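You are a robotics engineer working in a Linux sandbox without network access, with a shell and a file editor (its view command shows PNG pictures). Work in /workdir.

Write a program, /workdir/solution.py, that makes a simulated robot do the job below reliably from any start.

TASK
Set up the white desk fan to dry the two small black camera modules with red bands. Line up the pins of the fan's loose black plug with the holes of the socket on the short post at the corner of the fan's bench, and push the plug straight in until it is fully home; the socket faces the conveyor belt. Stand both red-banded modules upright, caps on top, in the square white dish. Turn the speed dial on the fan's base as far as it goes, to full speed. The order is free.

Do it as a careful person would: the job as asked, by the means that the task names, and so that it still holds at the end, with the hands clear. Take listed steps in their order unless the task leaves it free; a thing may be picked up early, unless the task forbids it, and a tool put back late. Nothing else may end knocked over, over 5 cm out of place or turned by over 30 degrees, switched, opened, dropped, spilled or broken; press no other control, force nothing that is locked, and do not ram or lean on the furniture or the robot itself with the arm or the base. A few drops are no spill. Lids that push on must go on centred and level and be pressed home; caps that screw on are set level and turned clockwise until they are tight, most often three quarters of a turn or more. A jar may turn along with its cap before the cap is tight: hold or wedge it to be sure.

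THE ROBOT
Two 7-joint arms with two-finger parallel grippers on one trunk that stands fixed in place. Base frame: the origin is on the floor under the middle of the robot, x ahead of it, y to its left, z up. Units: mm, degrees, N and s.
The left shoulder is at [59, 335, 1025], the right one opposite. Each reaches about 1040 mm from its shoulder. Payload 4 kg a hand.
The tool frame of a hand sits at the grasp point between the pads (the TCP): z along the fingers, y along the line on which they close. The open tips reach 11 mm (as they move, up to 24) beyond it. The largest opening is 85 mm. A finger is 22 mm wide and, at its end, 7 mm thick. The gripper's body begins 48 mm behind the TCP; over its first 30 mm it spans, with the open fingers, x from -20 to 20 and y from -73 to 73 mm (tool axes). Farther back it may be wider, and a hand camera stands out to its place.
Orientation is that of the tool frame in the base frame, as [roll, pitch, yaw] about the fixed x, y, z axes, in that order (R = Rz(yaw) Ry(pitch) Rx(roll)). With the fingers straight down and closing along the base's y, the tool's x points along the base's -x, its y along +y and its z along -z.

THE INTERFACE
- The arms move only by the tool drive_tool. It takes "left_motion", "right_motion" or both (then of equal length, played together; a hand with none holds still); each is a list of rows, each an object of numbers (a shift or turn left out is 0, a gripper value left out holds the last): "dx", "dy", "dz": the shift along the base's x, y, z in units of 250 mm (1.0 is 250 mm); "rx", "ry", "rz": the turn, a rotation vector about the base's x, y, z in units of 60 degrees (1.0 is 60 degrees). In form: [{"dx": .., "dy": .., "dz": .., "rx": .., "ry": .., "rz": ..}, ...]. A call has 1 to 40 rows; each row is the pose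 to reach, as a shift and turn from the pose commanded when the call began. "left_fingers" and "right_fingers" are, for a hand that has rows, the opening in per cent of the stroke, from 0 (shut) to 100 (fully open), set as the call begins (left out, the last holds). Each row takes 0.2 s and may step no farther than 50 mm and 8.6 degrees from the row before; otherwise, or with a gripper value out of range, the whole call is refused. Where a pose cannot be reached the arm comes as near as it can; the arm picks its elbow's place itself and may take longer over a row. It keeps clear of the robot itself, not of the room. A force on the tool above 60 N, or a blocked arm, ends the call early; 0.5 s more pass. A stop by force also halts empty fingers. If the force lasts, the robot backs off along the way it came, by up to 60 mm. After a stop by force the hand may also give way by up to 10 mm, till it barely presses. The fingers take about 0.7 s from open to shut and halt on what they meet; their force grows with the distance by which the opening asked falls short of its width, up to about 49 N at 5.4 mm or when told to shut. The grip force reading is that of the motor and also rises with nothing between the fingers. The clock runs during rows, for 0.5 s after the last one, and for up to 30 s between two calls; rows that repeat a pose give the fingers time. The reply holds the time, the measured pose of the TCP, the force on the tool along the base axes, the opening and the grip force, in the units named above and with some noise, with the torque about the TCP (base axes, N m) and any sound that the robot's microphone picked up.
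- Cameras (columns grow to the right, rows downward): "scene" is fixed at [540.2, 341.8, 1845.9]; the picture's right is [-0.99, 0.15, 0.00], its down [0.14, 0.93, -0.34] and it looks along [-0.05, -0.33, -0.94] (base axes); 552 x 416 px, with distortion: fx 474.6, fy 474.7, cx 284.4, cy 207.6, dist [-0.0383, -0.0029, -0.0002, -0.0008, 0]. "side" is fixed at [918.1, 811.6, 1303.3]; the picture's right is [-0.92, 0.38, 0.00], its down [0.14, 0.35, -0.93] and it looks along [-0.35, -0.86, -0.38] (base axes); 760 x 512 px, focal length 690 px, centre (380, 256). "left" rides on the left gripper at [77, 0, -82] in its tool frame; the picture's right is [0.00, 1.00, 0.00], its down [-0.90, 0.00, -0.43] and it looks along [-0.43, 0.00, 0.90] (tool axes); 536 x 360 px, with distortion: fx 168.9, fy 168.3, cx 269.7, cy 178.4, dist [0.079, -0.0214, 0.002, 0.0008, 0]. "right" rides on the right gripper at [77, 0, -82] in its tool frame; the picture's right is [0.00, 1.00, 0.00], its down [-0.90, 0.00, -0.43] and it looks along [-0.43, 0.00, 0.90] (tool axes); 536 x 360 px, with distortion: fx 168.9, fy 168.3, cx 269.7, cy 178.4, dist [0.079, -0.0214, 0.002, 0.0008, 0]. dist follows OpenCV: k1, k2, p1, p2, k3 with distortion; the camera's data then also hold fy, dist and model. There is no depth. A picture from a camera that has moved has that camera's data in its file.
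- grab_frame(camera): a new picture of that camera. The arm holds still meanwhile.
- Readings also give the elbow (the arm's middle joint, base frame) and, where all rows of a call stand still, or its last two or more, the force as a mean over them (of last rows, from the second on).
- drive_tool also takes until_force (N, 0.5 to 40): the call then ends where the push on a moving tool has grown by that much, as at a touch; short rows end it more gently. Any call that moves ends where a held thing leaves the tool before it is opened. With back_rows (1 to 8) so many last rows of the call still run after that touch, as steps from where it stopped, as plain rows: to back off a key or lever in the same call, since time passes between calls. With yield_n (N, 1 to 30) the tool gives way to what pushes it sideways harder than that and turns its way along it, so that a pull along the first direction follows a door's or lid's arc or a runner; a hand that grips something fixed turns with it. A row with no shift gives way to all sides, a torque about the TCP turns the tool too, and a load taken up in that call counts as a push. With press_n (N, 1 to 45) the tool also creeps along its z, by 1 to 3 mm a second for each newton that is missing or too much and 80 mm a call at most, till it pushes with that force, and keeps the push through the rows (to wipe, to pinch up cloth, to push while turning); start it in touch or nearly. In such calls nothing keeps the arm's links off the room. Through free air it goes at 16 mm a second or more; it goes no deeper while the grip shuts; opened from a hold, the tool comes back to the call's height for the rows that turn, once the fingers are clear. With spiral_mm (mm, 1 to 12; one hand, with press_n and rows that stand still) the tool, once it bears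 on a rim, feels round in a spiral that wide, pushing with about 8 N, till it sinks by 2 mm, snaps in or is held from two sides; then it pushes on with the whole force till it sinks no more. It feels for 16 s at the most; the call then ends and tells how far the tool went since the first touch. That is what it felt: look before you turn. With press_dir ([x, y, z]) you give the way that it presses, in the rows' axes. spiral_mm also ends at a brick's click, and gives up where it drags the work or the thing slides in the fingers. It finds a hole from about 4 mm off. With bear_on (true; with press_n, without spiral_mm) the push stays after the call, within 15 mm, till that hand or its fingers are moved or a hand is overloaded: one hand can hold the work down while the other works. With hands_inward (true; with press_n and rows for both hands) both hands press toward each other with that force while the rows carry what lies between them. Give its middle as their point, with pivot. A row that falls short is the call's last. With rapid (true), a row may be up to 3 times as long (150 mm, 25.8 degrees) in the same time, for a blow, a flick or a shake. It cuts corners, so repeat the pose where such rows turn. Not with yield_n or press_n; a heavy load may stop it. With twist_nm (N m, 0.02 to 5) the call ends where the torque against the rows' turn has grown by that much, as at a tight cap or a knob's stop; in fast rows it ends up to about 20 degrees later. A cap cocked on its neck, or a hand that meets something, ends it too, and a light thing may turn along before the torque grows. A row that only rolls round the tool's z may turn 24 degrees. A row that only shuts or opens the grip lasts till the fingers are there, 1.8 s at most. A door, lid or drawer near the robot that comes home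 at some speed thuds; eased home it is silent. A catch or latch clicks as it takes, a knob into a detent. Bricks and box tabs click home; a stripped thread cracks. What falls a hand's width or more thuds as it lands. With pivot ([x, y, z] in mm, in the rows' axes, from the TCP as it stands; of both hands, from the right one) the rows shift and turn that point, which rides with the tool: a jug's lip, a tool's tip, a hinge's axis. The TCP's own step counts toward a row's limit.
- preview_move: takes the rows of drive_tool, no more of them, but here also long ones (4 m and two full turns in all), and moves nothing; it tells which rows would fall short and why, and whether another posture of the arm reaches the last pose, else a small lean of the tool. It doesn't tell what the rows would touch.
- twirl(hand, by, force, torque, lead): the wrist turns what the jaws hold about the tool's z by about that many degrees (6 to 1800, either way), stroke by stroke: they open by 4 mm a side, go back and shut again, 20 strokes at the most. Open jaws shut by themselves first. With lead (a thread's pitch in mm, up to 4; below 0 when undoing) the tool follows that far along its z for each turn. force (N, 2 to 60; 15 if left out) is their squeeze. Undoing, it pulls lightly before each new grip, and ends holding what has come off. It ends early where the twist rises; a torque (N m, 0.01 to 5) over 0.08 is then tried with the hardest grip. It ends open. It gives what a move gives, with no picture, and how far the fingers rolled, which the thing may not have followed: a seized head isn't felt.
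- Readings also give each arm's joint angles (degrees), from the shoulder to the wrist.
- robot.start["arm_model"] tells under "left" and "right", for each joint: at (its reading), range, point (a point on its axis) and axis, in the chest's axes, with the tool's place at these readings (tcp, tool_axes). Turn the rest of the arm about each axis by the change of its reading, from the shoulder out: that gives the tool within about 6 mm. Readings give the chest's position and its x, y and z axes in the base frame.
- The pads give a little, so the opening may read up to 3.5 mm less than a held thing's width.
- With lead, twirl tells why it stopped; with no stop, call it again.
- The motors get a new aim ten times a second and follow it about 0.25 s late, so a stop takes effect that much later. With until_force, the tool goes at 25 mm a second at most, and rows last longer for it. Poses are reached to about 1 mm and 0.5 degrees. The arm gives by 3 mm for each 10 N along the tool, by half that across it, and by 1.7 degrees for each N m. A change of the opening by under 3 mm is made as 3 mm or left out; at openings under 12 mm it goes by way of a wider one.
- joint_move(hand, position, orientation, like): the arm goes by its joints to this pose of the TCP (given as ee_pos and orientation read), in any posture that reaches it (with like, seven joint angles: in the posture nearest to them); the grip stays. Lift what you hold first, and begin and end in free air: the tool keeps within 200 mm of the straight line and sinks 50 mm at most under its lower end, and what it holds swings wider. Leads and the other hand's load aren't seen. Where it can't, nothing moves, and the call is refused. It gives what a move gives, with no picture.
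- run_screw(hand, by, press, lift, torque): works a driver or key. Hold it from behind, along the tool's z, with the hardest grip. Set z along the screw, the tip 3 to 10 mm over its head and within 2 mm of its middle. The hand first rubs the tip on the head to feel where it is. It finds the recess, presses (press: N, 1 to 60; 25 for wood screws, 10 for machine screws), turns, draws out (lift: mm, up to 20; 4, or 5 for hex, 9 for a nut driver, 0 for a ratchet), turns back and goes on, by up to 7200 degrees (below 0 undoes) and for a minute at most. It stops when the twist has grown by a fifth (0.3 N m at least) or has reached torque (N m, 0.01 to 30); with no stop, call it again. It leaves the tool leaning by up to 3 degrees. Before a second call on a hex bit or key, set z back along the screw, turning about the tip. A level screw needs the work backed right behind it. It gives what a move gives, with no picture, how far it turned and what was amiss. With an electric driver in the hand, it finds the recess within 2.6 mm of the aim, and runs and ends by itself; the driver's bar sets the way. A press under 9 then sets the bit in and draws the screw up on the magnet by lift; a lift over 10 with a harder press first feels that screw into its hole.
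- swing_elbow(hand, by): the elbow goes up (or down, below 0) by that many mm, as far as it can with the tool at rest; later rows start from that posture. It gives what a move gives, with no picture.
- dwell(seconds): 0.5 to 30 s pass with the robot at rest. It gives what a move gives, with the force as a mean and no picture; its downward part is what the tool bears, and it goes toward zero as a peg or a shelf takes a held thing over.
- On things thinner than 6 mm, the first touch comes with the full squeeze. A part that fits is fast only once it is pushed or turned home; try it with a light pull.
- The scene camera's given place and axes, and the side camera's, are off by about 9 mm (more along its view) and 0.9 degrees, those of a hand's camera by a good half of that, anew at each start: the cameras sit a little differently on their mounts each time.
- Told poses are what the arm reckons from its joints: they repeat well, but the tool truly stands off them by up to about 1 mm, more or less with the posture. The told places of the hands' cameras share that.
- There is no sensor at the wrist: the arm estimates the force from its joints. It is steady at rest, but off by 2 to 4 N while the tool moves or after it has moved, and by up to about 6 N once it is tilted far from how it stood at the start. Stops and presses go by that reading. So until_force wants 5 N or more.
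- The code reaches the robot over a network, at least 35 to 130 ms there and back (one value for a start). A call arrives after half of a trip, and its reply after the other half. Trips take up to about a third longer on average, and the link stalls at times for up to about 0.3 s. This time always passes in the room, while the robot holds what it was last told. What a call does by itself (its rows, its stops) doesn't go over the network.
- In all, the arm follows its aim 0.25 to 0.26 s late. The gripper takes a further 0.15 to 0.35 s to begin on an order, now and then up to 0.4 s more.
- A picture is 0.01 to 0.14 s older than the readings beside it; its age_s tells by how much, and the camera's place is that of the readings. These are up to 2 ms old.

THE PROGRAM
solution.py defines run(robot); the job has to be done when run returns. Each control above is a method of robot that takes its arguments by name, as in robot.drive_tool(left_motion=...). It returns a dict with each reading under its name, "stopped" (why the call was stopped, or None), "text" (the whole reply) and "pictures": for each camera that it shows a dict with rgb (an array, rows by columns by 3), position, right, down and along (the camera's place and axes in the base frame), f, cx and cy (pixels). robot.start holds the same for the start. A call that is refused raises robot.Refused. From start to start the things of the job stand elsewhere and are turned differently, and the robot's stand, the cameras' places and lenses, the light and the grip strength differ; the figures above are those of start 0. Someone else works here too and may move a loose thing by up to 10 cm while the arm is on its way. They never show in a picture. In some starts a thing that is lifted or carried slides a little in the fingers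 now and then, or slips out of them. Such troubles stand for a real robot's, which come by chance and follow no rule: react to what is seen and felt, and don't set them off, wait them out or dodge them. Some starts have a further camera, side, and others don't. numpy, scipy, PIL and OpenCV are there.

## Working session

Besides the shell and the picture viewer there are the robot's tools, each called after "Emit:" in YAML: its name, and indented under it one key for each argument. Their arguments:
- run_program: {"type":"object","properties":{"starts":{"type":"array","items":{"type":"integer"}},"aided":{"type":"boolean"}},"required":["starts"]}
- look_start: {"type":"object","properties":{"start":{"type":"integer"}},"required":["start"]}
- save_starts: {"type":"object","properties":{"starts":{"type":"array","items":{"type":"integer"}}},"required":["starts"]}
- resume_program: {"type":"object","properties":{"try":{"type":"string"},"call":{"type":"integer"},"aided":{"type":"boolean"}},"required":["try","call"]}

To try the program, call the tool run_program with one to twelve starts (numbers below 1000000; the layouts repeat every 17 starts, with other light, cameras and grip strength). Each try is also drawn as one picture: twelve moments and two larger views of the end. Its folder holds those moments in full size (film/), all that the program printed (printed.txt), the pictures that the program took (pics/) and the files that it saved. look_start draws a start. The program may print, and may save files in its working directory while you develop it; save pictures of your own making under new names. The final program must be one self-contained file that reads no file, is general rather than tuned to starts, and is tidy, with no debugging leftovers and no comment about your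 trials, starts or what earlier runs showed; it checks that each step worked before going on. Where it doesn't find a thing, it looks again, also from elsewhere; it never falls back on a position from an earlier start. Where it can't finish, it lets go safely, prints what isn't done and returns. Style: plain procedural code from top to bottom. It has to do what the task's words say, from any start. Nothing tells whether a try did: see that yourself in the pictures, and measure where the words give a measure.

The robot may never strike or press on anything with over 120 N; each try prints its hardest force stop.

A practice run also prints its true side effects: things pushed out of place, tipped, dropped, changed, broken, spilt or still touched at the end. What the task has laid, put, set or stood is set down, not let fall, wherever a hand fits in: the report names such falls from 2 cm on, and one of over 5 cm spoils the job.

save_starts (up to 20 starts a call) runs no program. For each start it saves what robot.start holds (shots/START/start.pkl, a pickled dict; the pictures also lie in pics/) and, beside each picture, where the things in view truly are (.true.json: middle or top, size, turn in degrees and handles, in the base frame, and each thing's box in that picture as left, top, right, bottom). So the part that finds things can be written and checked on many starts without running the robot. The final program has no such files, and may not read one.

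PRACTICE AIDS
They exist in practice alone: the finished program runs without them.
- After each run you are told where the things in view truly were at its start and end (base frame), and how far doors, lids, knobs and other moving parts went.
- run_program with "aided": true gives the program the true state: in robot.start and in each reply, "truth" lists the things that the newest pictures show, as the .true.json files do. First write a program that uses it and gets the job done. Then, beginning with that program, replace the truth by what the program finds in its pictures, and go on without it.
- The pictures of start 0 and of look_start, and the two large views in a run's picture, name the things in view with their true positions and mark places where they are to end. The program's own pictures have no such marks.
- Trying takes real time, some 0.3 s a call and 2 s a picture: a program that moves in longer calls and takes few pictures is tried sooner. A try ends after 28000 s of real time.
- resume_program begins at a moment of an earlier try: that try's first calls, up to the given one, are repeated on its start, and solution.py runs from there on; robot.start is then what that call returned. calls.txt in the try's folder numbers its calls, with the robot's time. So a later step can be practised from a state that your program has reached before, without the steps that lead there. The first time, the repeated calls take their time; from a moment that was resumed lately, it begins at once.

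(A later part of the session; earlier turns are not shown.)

```bash
cd /workdir && ls -la && ls src runs && cat src/a_head.py
```

```text
total 172
drwxr-xr-x  8 agent agent  4096 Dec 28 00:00 .
drwxr-xr-x 22 root  root   4096 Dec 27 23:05 ..
-rw-r--r--  1 agent agent   888 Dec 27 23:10 crops.py
-rw-r--r--  1 agent agent  1678 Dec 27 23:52 e_cap.py
-rw-r--r--  1 agent agent  1216 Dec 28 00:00 e_data.py
-rw-r--r--  1 agent agent  1104 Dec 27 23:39 e_dial1.py
-rw-r--r--  1 agent agent  2452 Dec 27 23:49 e_dish.py
-rw-r--r--  1 agent agent  1398 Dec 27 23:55 e_slip.py
-rw-r--r--  1 agent agent  1161 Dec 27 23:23 exp.py
-rw-r--r--  1 agent agent  1451 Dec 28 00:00 fake.py
-rw-r--r--  1 agent agent  2294 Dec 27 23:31 geo0.py
-rw-r--r--  1 agent agent  2179 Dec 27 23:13 lib0.py
-rw-r--r--  1 agent agent   716 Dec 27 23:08 mont.py
-rw-r--r--  1 agent agent   439 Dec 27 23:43 off.py
drwxr-xr-x  2 agent agent  4096 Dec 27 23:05 pics
drwxr-xr-x 26 agent agent  4096 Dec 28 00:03 runs
drwxr-xr-x 19 agent agent  4096 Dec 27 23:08 shots
-rw-r--r--  1 agent agent 21703 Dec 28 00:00 solution.py
drwxr-xr-x  2 agent agent  4096 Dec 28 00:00 src
drwxr-xr-x  3 agent agent  4096 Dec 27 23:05 start0
-rw-r--r--  1 agent agent   666 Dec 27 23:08 summ.py
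-rw-r--r--  1 agent agent  1851 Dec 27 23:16 t1.py
-rw-r--r--  1 agent agent  2298 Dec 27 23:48 t10.py
-rw-r--r--  1 agent agent  1590 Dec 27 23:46 t11.py
-rw-r--r--  1 agent agent   579 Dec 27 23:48 t12.py
-rw-r--r--  1 agent agent  1509 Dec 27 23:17 t2.py
-rw-r--r--  1 agent agent   477 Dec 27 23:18 t3.py
-rw-r--r--  1 agent agent   506 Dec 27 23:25 t4.py
-rw-r--r--  1 agent agent  1177 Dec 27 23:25 t5.py
-rw-r--r--  1 agent agent  2598 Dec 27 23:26 t6.py
-rw-r--r--  1 agent agent   542 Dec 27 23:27 t7.py
-rw-r--r--  1 agent agent   418 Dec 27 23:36 t8.py
-rw-r--r--  1 agent agent   522 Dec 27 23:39 t9.py
drwxr-xr-x  2 agent agent  4096 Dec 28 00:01 v
-rw-r--r--  1 agent agent  1723 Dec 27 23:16 vis0.py
-rw-r--r--  1 agent agent  2401 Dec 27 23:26 vis1.py
-rw-r--r--  1 agent agent   310 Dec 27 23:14 vlog.py
-rw-r--r--  1 agent agent   709 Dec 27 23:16 zoom.py
runs:
002_start0
003_start0
004_start0
005_start0
006_start0
007_start0
008_start13
009_start13
010_start0
011_start1
011_start13
011_start2
011_start3
011_start5
011_start9
012_start17
012_start19
012_start21
012_start23
012_start24
012_start27
012_start29
012_start30
012_start32

src:
a_head.py
b_arm.py
d_views.py
x_exp.py
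"""Stand two red-banded modules in the dish, plug the desk fan in, and turn it to full speed.

The left arm does the work and its hand camera does the looking. Lengths are in mm, angles in degrees.
"""
import itertools

import cv2
import numpy as np
from scipy.ndimage import map_coordinates
from scipy.optimize import least_squares
from scipy.spatial.transform import Rotation

UP = np.array([0.0, 0.0, 1.0])
STROKE = 85.0
UPPER_ARM, FOREARM, WRIST_TO_TCP = 420.8, 314.4, 309.5
WRIST_REACH = 730.0
CAMERA_TILT = 25.5

BENCH_HEIGHT = 760.0
HOLE_HEIGHT = 85.0
PIN_SPACING = 19.0
PIN_LENGTH = 19.0
PLUG_HALF = np.array([18.0, 20.0, 12.0])
MODULE_RADIUS = 12.5
MODULE_HEIGHT = 22.0
DISH_OUTER, DISH_INNER, DISH_HEIGHT, DISH_FLOOR = 63.5, 58.5, 40.0, 3.0
BASE_RADIUS = 105.5
DIAL_OFFSET = 65.5
KNOB_RADIUS, KNOB_FOOT, KNOB_TOP, BLADE_TOP = 15.5, 36.0, 52.5, 62.0
DIAL_TRAVEL = 120.0

state = {}
world = {}


class Trouble(Exception):
    """A step did not work out."""


# ---------------------------------------------------------------- geometry

def unit(vector):
    return np.asarray(vector, float) / np.linalg.norm(vector)


def turn(degrees):
    """Rotation matrix of a rotation vector."""
    return cv2.Rodrigues(np.radians(np.asarray(degrees, float)))[0]


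def turn_between(before, after):
    return Rotation.from_matrix(after @ before.T).as_rotvec(degrees=True)


def heading(azimuth):
    return np.array([np.cos(np.radians(azimuth)), np.sin(np.radians(azimuth)), 0.0])


def azimuth_of(vector):
    return np.degrees(np.arctan2(vector[1], vector[0]))


def wrap(angle, period=360.0):
    return (angle + period / 2) % period - period / 2


def on_bench(place, height=0.0):
    return np.array([place[0], place[1], world["bench"] + height])


def tool_axes(azimuth, pitch, roll=0.0):
    """The fingers point along the azimuth, down by the pitch; without roll the camera is on top."""
    ahead = heading(azimuth)
    cos, sin = np.cos(np.radians(pitch)), np.sin(np.radians(pitch))
    x, z = ahead * sin + UP * cos, ahead * cos - UP * sin
    return np.column_stack([x, np.cross(z, x), z]) @ turn([0, 0, roll])


def circle(radius, height, count=20):
    angles = np.arange(count) * 2 * np.pi / count
    return np.column_stack([radius * np.cos(angles), radius * np.sin(angles), np.full(count, float(height))])


def box_skin(x, y, z, spacing):
    """Points on the faces of a box given by its three ranges."""
    ticks = [np.linspace(a, b, int(np.ceil(abs(b - a) / spacing)) + 1) for a, b in (x, y, z)]
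    points = np.stack(np.meshgrid(*ticks), -1).reshape(-1, 3)
    return points[np.any([np.isin(points[:, i], ticks[i][[0, -1]]) for i in range(3)], axis=0)]


def between(start, goal, step, angle_step):
    """Poses along the straight way from one pose to another, without the first."""
    shift, spin = goal[0] - start[0], turn_between(start[1], goal[1])
    count = int(max(1, np.ceil(np.linalg.norm(shift) / step), np.ceil(np.linalg.norm(spin) / angle_step)))
    return [(start[0] + shift * k / count, turn(spin * k / count) @ start[1]) for k in range(1, count + 1)]


def shifted(pose, shift):
    return pose[0] + shift, pose[1]


def backed(pose, distance):
    return pose[0] - distance * pose[1][:, 2], pose[1]
```

```bash
cd /workdir && cat src/b_arm.py
```

```text
# ---------------------------------------------------------------- the arm's joints

def arm_frames(joints):
    """The tool's pose, and a point on each joint and its axis."""
    model = state["model"]
    rotation, shift = state["chest_axes"], state["chest"]
    points, axes = np.zeros((7, 3)), np.zeros((7, 3))
    for i in range(7):
        points[i], axes[i] = rotation @ model["point"][i] + shift, rotation @ model["axis"][i]
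        rotation = rotation @ turn(model["axis"][i] * (joints[i] - model["at"][i]))
        shift = points[i] - rotation @ model["point"][i]
    return (rotation @ model["tcp"] + shift, rotation @ model["tool_axes"].T), points, axes


def solve_joints(pose, joints):
    """The joint angles that reach the pose with the least change, or None."""
    for _ in range(40):
        (position, axes), points, joint_axes = arm_frames(joints)
        error = np.r_[pose[0] - position, 5 * turn_between(axes, pose[1])]
        if np.linalg.norm(error) < 0.4:
            return joints
        jacobian = np.vstack([np.radians(np.cross(joint_axes, position - points).T), 5 * joint_axes.T])
        change = jacobian.T @ np.linalg.solve(jacobian @ jacobian.T + 0.005 * np.eye(6), error)
        joints = joints + change * min(1.0, 25 / np.abs(change).max())
    return None


def joint_room(joints):
    limits = state["model"]["range"]
    return np.minimum(joints - limits[:, 0], limits[:, 1] - joints).min()


def within_reach(pose):
    return 290 < np.linalg.norm(backed(pose, WRIST_TO_TCP)[0] - state["shoulder"]) < WRIST_REACH


def postures(pose, swings=(20, 45, -5, 70)):
    """Joint angles that reach the pose, with the elbow swung outward from the top by each angle."""
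    if not within_reach(pose):
        return
    line = backed(pose, WRIST_TO_TCP)[0] - state["shoulder"]
    span, along = np.linalg.norm(line), unit(line)
    rise = np.arccos((UPPER_ARM ** 2 + span ** 2 - FOREARM ** 2) / (2 * UPPER_ARM * span))
    for swing in swings:
        upper = np.cos(rise) * along + np.sin(rise) * turn(-swing * along) @ unit(UP - along[2] * along)
        fore = unit(line - UPPER_ARM * upper)
        bend, inward = np.degrees(np.arccos(upper @ fore)), unit(fore - upper @ fore * upper)
        arm = np.column_stack([inward, np.cross(upper, inward), upper])
        shoulder = Rotation.from_matrix(arm).as_euler("ZYZ", degrees=True) * [-1, 1, 1]
        wrist = Rotation.from_matrix((arm @ turn([0, bend, 0])).T @ pose[1] * [-1, -1, 1]).as_euler("ZYZ", degrees=True)
        for flip in (wrist, wrap(wrist * [1, -1, 1] + [180, 0, 180])):
            joints = solve_joints(pose, np.r_[shoulder, bend, flip])
            if joints is not None and joint_room(joints) > 4:
                yield joints


# ---------------------------------------------------------------- clearance

def finger_angle(opening):
    return np.arcsin((opening / 2 - 5.7) / 57.5)


def tip_reach(opening):
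    """How far the fingertips stand out beyond the TCP."""
    return 57.5 * np.cos(finger_angle(opening)) - 33


def link_points(start, end):
    """Points on a link of a finger between two joints, each given as half width, y and z."""
    count = int(np.linalg.norm(np.subtract(start, end)) / 7) + 2
    return np.array([[side * half, y + dy, z + dz] for half, y, z in np.linspace(start, end, count)
                     for side in (-1, 0, 1) for dy, dz in ((5, 0), (-5, 0), (0, 5), (0, -5))])


def hand_points(opening):
    """Points on the gripper, its camera and the wrist, in the tool frame."""
    if opening not in state["hands"]:
        tip, pad, crank = tip_reach(opening), opening / 2, 0.58 - finger_angle(opening)
        inner, outer = np.array([13.5, pad + 7.5, tip - 44.5]), np.array([13.5, pad + 25.5, tip - 51])
        root, knee = np.array([19.5, 13.2, -77.5]), [13.5, 30.6 + 31.7 * np.cos(crank), -83.5 + 31.7 * np.sin(crank)]
        widening = np.r_[19.5, (0.75 * inner + 0.25 * root)[1:]]
        links = [([7, pad + 8.5, tip - 23], outer), (inner, outer), (inner, widening), (widening, root), (outer, knee),
                 (knee, [13.5, 30.6, -83.5])]
        finger = np.vstack([box_skin((-11, 11), (pad, pad + 7.5), (tip - 37.5, tip), 5.5)]
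                           + [link_points(*link) for link in links])
        camera = box_skin((-13, 13), (-13, 13), (-26, 0), 9) @ turn([0, -25.5, 0]).T + [77, 0, -84]
        mounts = [box_skin((38, 70), (-8, 8), (-122, -105), 17), box_skin((38, 77), (-45, 45), (-168, -130), 20),
                  box_skin((-53, -30), (-17, 17), (-118, -83), 12), box_skin((-24, 24), (-30, 30), (-80, -66), 12)]
        wrist = [circle(39, depth, 16) for depth in range(-90, -240, -24)]
        state["hands"][opening] = np.vstack([finger, finger * [1, -1, 1], camera] + mounts + wrist)
    return state["hands"][opening]


def block(centre, axes, half):
    return np.asarray(centre, float), axes, np.asarray(half, float)


def drum(centre, axes, radius, half_length):
    return np.asarray(centre, float), axes, np.array([radius, half_length])


def distance_to(solid, points):
    centre, axes, half = solid
    local = np.abs((points - centre) @ axes)
    if len(half) == 2:
        local = np.stack([np.hypot(local[..., 0], local[..., 1]), local[..., 2]], -1)
    excess = local - half
    return np.linalg.norm(np.maximum(excess, 0), axis=-1) + np.minimum(excess.max(-1), 0)


def fan_solids():
    foot = on_bench(world["fan"])
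    if "dial" not in world:
        return [drum(foot + 200 * UP, np.eye(3), 160, 200)]
    ahead = heading(world["fan_azimuth"])
    axis = np.column_stack([np.cross(UP, ahead), UP, ahead])
    hub = on_bench(world["dial"], 265)
    rings = [(-180, -70, 60), (-70, -55, 112), (-55, -40, 128), (-40, -10, 135), (-10, 0, 129), (0, 8, 122),
             (8, 16, 110), (16, 27, 90)]
    steps = [(BASE_RADIUS + 1, 13), (100, 17), (80, 22), (60, 27), (24, 200)]
    return ([drum(hub + ahead * (back + front) / 2, axis, radius, (front - back) / 2) for back, front, radius in rings]
            + [drum(foot, np.eye(3), radius, height) for radius, height in steps]
            + [drum(on_bench(world["dial"]), np.eye(3), 35, KNOB_FOOT)])


def dish_solids(dish):
    solids = [block(on_bench(dish), turn(dish[2] * UP), [DISH_OUTER, DISH_OUTER, DISH_FLOOR])]
    for side in dish[2] + np.array([0, 90, 180, 270]):
        middle = on_bench(dish) + heading(side) * (DISH_OUTER + DISH_INNER) / 2
        solids.append(block(middle, turn(side * UP), [(DISH_OUTER - DISH_INNER) / 2, DISH_OUTER, DISH_HEIGHT]))
    return solids


def obstacles(skip=(), floor=0.0):
    """The solids of all that has been found so far, and the bench, raised by the given floor."""
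    solids = [block(on_bench([0, 0], floor - 500), np.eye(3), [3000, 3000, 500])]
    if "fan" in world:
        solids += fan_solids()
    if "socket" in world and "socket" not in skip:
        holes, axes = world["socket"]
        solids += [block(holes + axes @ [0, -15, -24], axes, [48, 70, 14]), block(holes - 6 * axes[:, 2], axes, [42, 42, 6])]
    if "dial" in world and "dial" not in skip:
        solids.append(drum(on_bench(world["dial"]), np.eye(3), KNOB_RADIUS, BLADE_TOP))
    if "dish" in world and "dish" not in skip:
        solids += dish_solids(world["dish"])
    if "plug" in world and "plug" not in skip:
        middle, axes = world["plug"]
        solids += [block(middle, axes, PLUG_HALF), block(middle + axes @ [0, -28, 0], axes, [5, 12, 5])]
    for middle, axes in world.get("modules", []):
        if not any(middle is skipped for skipped in skip):
            solids.append(drum(middle, axes, MODULE_RADIUS + 1, MODULE_HEIGHT / 2))
    return solids


def gap(points, solids, radii=0.0):
    """The least distance between the points and the solids, counted up to 60."""
    least = 60.0
    middle = points.mean(0)
    extent = np.linalg.norm(points - middle, axis=1).max() + np.max(radii)
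    for solid in solids:
        if distance_to(solid, middle) < extent + least:
            least = min(least, (distance_to(solid, points) - radii).min())
    return least


def hand_gap(pose, opening, solids):
    return gap(hand_points(opening) @ pose[1].T + pose[0], solids)


def links_gap(joints, solids):
    _, points, axes = arm_frames(joints)
    balls = np.vstack([np.linspace(points[1], points[3], 8), np.linspace(points[3], points[5], 8)[:-1],
                       np.linspace(points[5], points[6], 5)[:2], points[5] + np.outer([-24, 24], axes[5])])
    return gap(balls, solids, np.r_[np.full(8, 70), np.linspace(65, 50, 7), np.full(4, 46)])


def follow(joints, poses, solids, least_gap=10):
    """The joint angles at the end of straight moves through the poses; None where the arm would not get through."""
    start = arm_frames(joints)[0]
    for goal in poses:
        for pose in between(start, goal, 30, 10):
            joints = solve_joints(pose, joints)
            if joints is None or joint_room(joints) < 3 or links_gap(joints, solids) < least_gap:
                return None
        start = goal
    return joints


def way_gap(poses, opening, solids):
    return min(hand_gap(pose, opening, solids) for start, goal in zip(poses, poses[1:])
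               for pose in [start] + between(start, goal, 12, 8))


def posture_for(poses, solids, least_gap=10):
    """A posture at the first pose from which the arm gets through the others, near the present one."""
    now = joint_angles()
    choices = sorted(postures(poses[0]), key=lambda joints: np.abs(joints - now).max() + 2 * abs(joints[2] + 25)
                     - 3 * min(joint_room(joints), 25))
    for joints in choices:
        if links_gap(joints, solids) >= least_gap and follow(joints, poses[1:], solids, least_gap) is not None:
            return joints
    return None


# ---------------------------------------------------------------- moving

def tool_pose(hand="left"):
    reading = state["reading"]
    return (np.array(reading[hand + "_ee_pos"], float),
            Rotation.from_euler("xyz", reading[hand + "_orientation"], degrees=True).as_matrix())


def joint_angles():
    return np.array(state["reading"]["left_joint angles"], float)


def opening_now():
    return state["reading"]["left_width"]


def force_now():
    return np.array(state["reading"]["left_wrist_force"], float)


def command(control, **arguments):
    state["reading"] = getattr(state["robot"], control)(**arguments)
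    return state["reading"]


def drive(poses, opening=None, step=25.0, rest=0, hand="left", loaded=False, **options):
    """Go straight through the poses and rest for some rows. Gives the reason of a stop, or None.

    Rows count from the last aim. The measured pose stands for it, except while the hand is loaded.
    """
    aim = state["aim"] if loaded else tool_pose(hand)
    way = [pose for start, goal in zip([aim] + poses, poses) for pose in between(start, goal, step, 6.0)]
    way += [([aim] + poses)[-1]] * rest
    if opening is not None:
        options[hand + "_fingers"] = float(np.clip(100 * opening / STROKE, 0, 100))
    for first in range(0, len(way), 40):
        rows = [dict(zip(("dx", "dy", "dz", "rx", "ry", "rz"),
                         np.r_[(pose[0] - aim[0]) / 250, turn_between(aim[1], pose[1]) / 60].tolist()))
                for pose in way[first:first + 40]]
        stop = command("drive_tool", **{hand + "_motion": rows}, **options)["stopped"]
        aim = state["aim"] = tool_pose(hand) if stop else way[first:first + 40][-1]
        if stop:
            return stop
    return None


def set_fingers(opening):
    row = dict.fromkeys(("dx", "dy", "dz", "rx", "ry", "rz"), 0.0)
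    command("drive_tool", left_motion=[row] * 5, left_fingers=float(np.clip(100 * opening / STROKE, 0, 100)))


def sweep_gap(start, goal, solids):
    """The clearance of hand and links while the joints go evenly from one posture to another."""
    count = int(np.abs(goal - start).max() / 4) + 2
    return min(min(hand_gap(arm_frames(joints)[0], STROKE, solids), links_gap(joints, solids))
               for joints in np.linspace(start, goal, count))


def route_to(goal):
    """Postures that take the empty hand to the goal, directly or farther from the work; None if all are blocked."""
    solids, start = obstacles(floor=state["floor"]), joint_angles()
    needed = min(25, sweep_gap(start, start, solids) - 2, sweep_gap(goal, goal, solids) - 2)
    shifts = [(-20, 25, 60), (-50, 70, 120), (-60, 170, 80), (-100, 160, 220), (-120, 280, 160), (-150, 200, 330)]
    for parts, shift in itertools.product(([], [0.5], [0, 1], [0, 0.5, 1]), shifts):
        stations = [start + part * (goal - start) for part in parts]
        route = [solve_joints(shifted(arm_frames(joints)[0], shift), joints) for joints in stations] + [goal]
        if all(joints is not None and joint_room(joints) > 1 for joints in route) and all(
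                sweep_gap(a, b, solids) >= needed for a, b in zip([start] + route, route)):
            return route
    return None


def go(route):
    """Go evenly by the joints, in pieces short enough to keep the tool near a straight line."""
    for goal in route:
        start = joint_angles()
        pieces = int(np.abs((goal - start) * [1.5, 1.5, 1.2, 1.2, 1, 1, 0.4]).max() / 70) + 1
        for joints in np.linspace(start, goal, pieces + 1)[1:]:
            position, axes = arm_frames(joints)[0]
            angles = Rotation.from_matrix(axes).as_euler("xyz", degrees=True)
            if command("joint_move", hand="left", position=position.tolist(), orientation=angles.tolist(),
                       like=joints.tolist())["stopped"]:
                raise Trouble("the arm was stopped on its way")
```

```bash
cd /workdir && cat src/d_views.py src/x_exp.py e_data.py off.py fake.py
```

```text
# ---------------------------------------------------------------- taking views

def view_pose(target, azimuth, elevation, distance, roll):
    """The tool pose that has the target in the middle of the hand camera's picture."""
    offset, along = state["camera"]
    axes = tool_axes(azimuth, elevation - CAMERA_TILT, roll)
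    return target - axes @ (offset + distance * along), axes


def look_at(target, azimuth, elevation, distance, roll=0.0):
    """A view of the target from as near the wanted direction as the arm can get, or None."""
    solids = obstacles(floor=state["floor"])
    changes = itertools.product((0, -15, 15, -30, 30, -50, 50), (0, 12, -12, 24), (0, 35, 80))
    for swing, lift, back in sorted(changes, key=lambda change: np.abs(change) @ [1, 1.3, 0.5]):
        pose = view_pose(target, azimuth + swing, elevation + lift, distance + back, roll)
        if within_reach(pose) and hand_gap(pose, STROKE, solids) > 15:
            joints = posture_for([pose], solids, 20)
            route = None if joints is None else route_to(joints)
            if route is not None:
                go(route)
                return take_view()
    return None


def look_round(target, wishes):
    return [view for view in (look_at(target, *wish) for wish in wishes) if view is not None]


import pickle,time
LOG=[]
def begin(robot):
    start = robot.start
    state.update(robot=robot, reading=start, hands={}, floor=0.0, chest=np.array(start["chest position"], float),
                 chest_axes=np.array(start["chest axes"], float).T,
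                 model={key: np.array(value, float) for key, value in start["arm_model"]["left"].items()})
    state["shoulder"] = arm_frames(joint_angles())[1][1]
    world["bench"]=760.
    pic=start['pictures']['left'];p,R=tool_pose();state['camera']=((np.array(pic['position'])-p)@R,np.array(pic['along'])@R)
def travel(q): go(route_to(q))
def brief(tag=''):
    r=state['reading'];h='left'
    extra=[l for l in r['text'].split('\n') if not l.startswith(('time','left_','right_','chest','left joints','right joints','stopped in'))]
    print(tag,r['time'],r[h+'_ee_pos'],'F',r[h+'_wrist_force'],'M',r[h+'_moment'],'w',r[h+'_width'],r[h+'_gripper_force'],'q',[int(round(x)) for x in r[h+'_joint angles']],(r['stopped'] or '')[:110],*extra)
def snap(tag,cam='left'):
    r=state['robot'].grab_frame(camera=cam); r['rd']=state['reading']; LOG.append((tag,cam,r)); pickle.dump(LOG,open('log.pkl','wb')); return r
def truth(r,name):
    T=r['truth'];T=T if isinstance(T,list) else T['things']
    return [t for t in T if t['name']==name]
def world0():
    n=heading(45);world.update(fan=np.array([643,-120.]),dial=np.array([704.8,-98.]),fan_azimuth=20.,socket=(np.array([396,41.7,845.]),np.column_stack([np.cross(UP,n),UP,n])),dish=np.array([857,65,74.]),
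      plug=(np.array([519.3,121.6,788.6]),Rotation.from_euler('ZXY',[-83,23.8,0],degrees=True).as_matrix()),modules=[(np.array([672,177,771.]),np.eye(3)),(np.array([580,226,771.]),np.eye(3))])
def world_truth(T):
    def get(n): return [t for t in T if t['name']==n]
    s=np.array(get('socket')[0]['centre']);n=heading(45)
    d=s[:2]+[318,-132]
    di=[t for t in get('weighing dish') if 'top' in t][0];p=get('desk fan plug')[0]
    P=Rotation.from_euler('ZXY',[p['yaw'],p['tilt'],0],degrees=True).as_matrix()
    world.update(fan=d-65.5*heading(20)[:2],dial=d,fan_azimuth=20.,socket=(s+n*12,np.column_stack([np.cross(UP,n),UP,n])),dish=np.array([*di['top'][:2],di['yaw']]),
      plug=(np.array(p['centre'])+9.5*P[:,2],P),modules=[(np.r_[s[:2]+o,771.],np.eye(3)) for o in([285,143],[193,192])])
TAG=['']
def take_view():
    r=state['robot'].grab_frame(camera='left');LOG.append((TAG[0],r['pictures']['left'],{k:v for k,v in state['reading'].items() if k not in('pictures','text','truth','arm_model')},r.get('truth')));return 1
def run(robot):
    begin(robot);T=robot.start['truth'];T=T if isinstance(T,list) else T['things'];world_truth(T);state['floor']=55
    drive([(np.array([260,-380,1200.]),tool_pose('right')[1])],hand='right',step=45)
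    def group(tag,target,wishes):
        TAG[0]=tag;n=len(look_round(target,wishes))
        if n<len(wishes):print(tag,n,'of',len(wishes))
    TAG[0]='first';take_view()
    group('survey',on_bench(world['fan']+[0,200]),[(-25,65,400),(-95,55,400)])
    h=world['socket'][0]
    group('socket',h,[(240,50,230),(255,35,150,35),(225,30,140,0),(210,45,160,-40),(230,62,130,0),(262,50,135,-30)])
    state['floor']=10
    group('plug',world['plug'][0],[(-110,60,160),(-10,80,150),(-45,45,170)])
    group('module0',world['modules'][0][0],[(-80,55,160),(-10,65,150)])
    group('dish',on_bench(world['dish'],20),[(-30,65,240),(-65,50,240)])
    group('dial',on_bench(world['dial'],50),[(-95,30,170),(-70,28,170)])
    pickle.dump((robot.start,LOG),open('log.pkl','wb'))
import pickle,sys,json,glob,time
for f in ['a_head','b_arm','x_exp']: exec(open(f'src/{f}.py').read())
np.set_printoptions(precision=1,suppress=True,linewidth=170)
def load(s):
    class R: start=pickle.load(open(f'shots/{s}/start.pkl','rb'))
    world.clear();begin(R);T=[]
    for f in sorted(glob.glob(f'shots/{s}/pics/*.true.json')):
        t=json.load(open(f));T+=t if isinstance(t,list) else t['things']
    world_truth(T);return T
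import pickle,json,glob,sys,time,numpy as np
class Fake:
    class Refused(Exception):pass
    def __init__(s,n,G):
        s.start=pickle.load(open(f'/workdir/shots/{n}/start.pkl','rb'));s.G=G;T=[]
        for f in sorted(glob.glob(f'/workdir/shots/{n}/pics/*.true.json')):T+=json.load(open(f))['things']
        s.start['truth']=T;s.q=np.array(s.start['left_joint angles']);s.w=85.;s.n=0;s.travel=0
    def reply(s):
        G=s.G;p,R=G['arm_frames'](s.q)[0];r=dict(s.start);s.n+=1
        r.update({'left_ee_pos':p,'left_orientation':G['Rotation'].from_matrix(R).as_euler('xyz',degrees=True),'left_joint angles':s.q,'left_width':s.w,'stopped':None,'text':''});return r
    def joint_move(s,hand,position,orientation,like): s.travel+=np.abs(s.q-like).max();s.q=np.array(like);return s.reply()
    def drive_tool(s,left_motion=(),left_fingers=None,**k):
        G=s.G;p,R=G['arm_frames'](s.q)[0]
        if left_fingers is not None:s.w=left_fingers*.85
        for r in left_motion:
            q=G['solve_joints']((p+250*np.array([r['dx'],r['dy'],r['dz']]),G['turn'](60*np.array([r['rx'],r['ry'],r['rz']]))@R),s.q);assert q is not None;s.q=q
        return s.reply()
    def grab_frame(s,camera): return s.start
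if __name__=='__main__':
    for n in map(int,sys.argv[1:]):
        G={};exec(open('/workdir/solution.py').read(),G);F=Fake(n,G);t=time.time();G['run'](F);print(n,'calls',F.n,'joint travel',round(F.travel),'cpu',round(time.time()-t,1))
```

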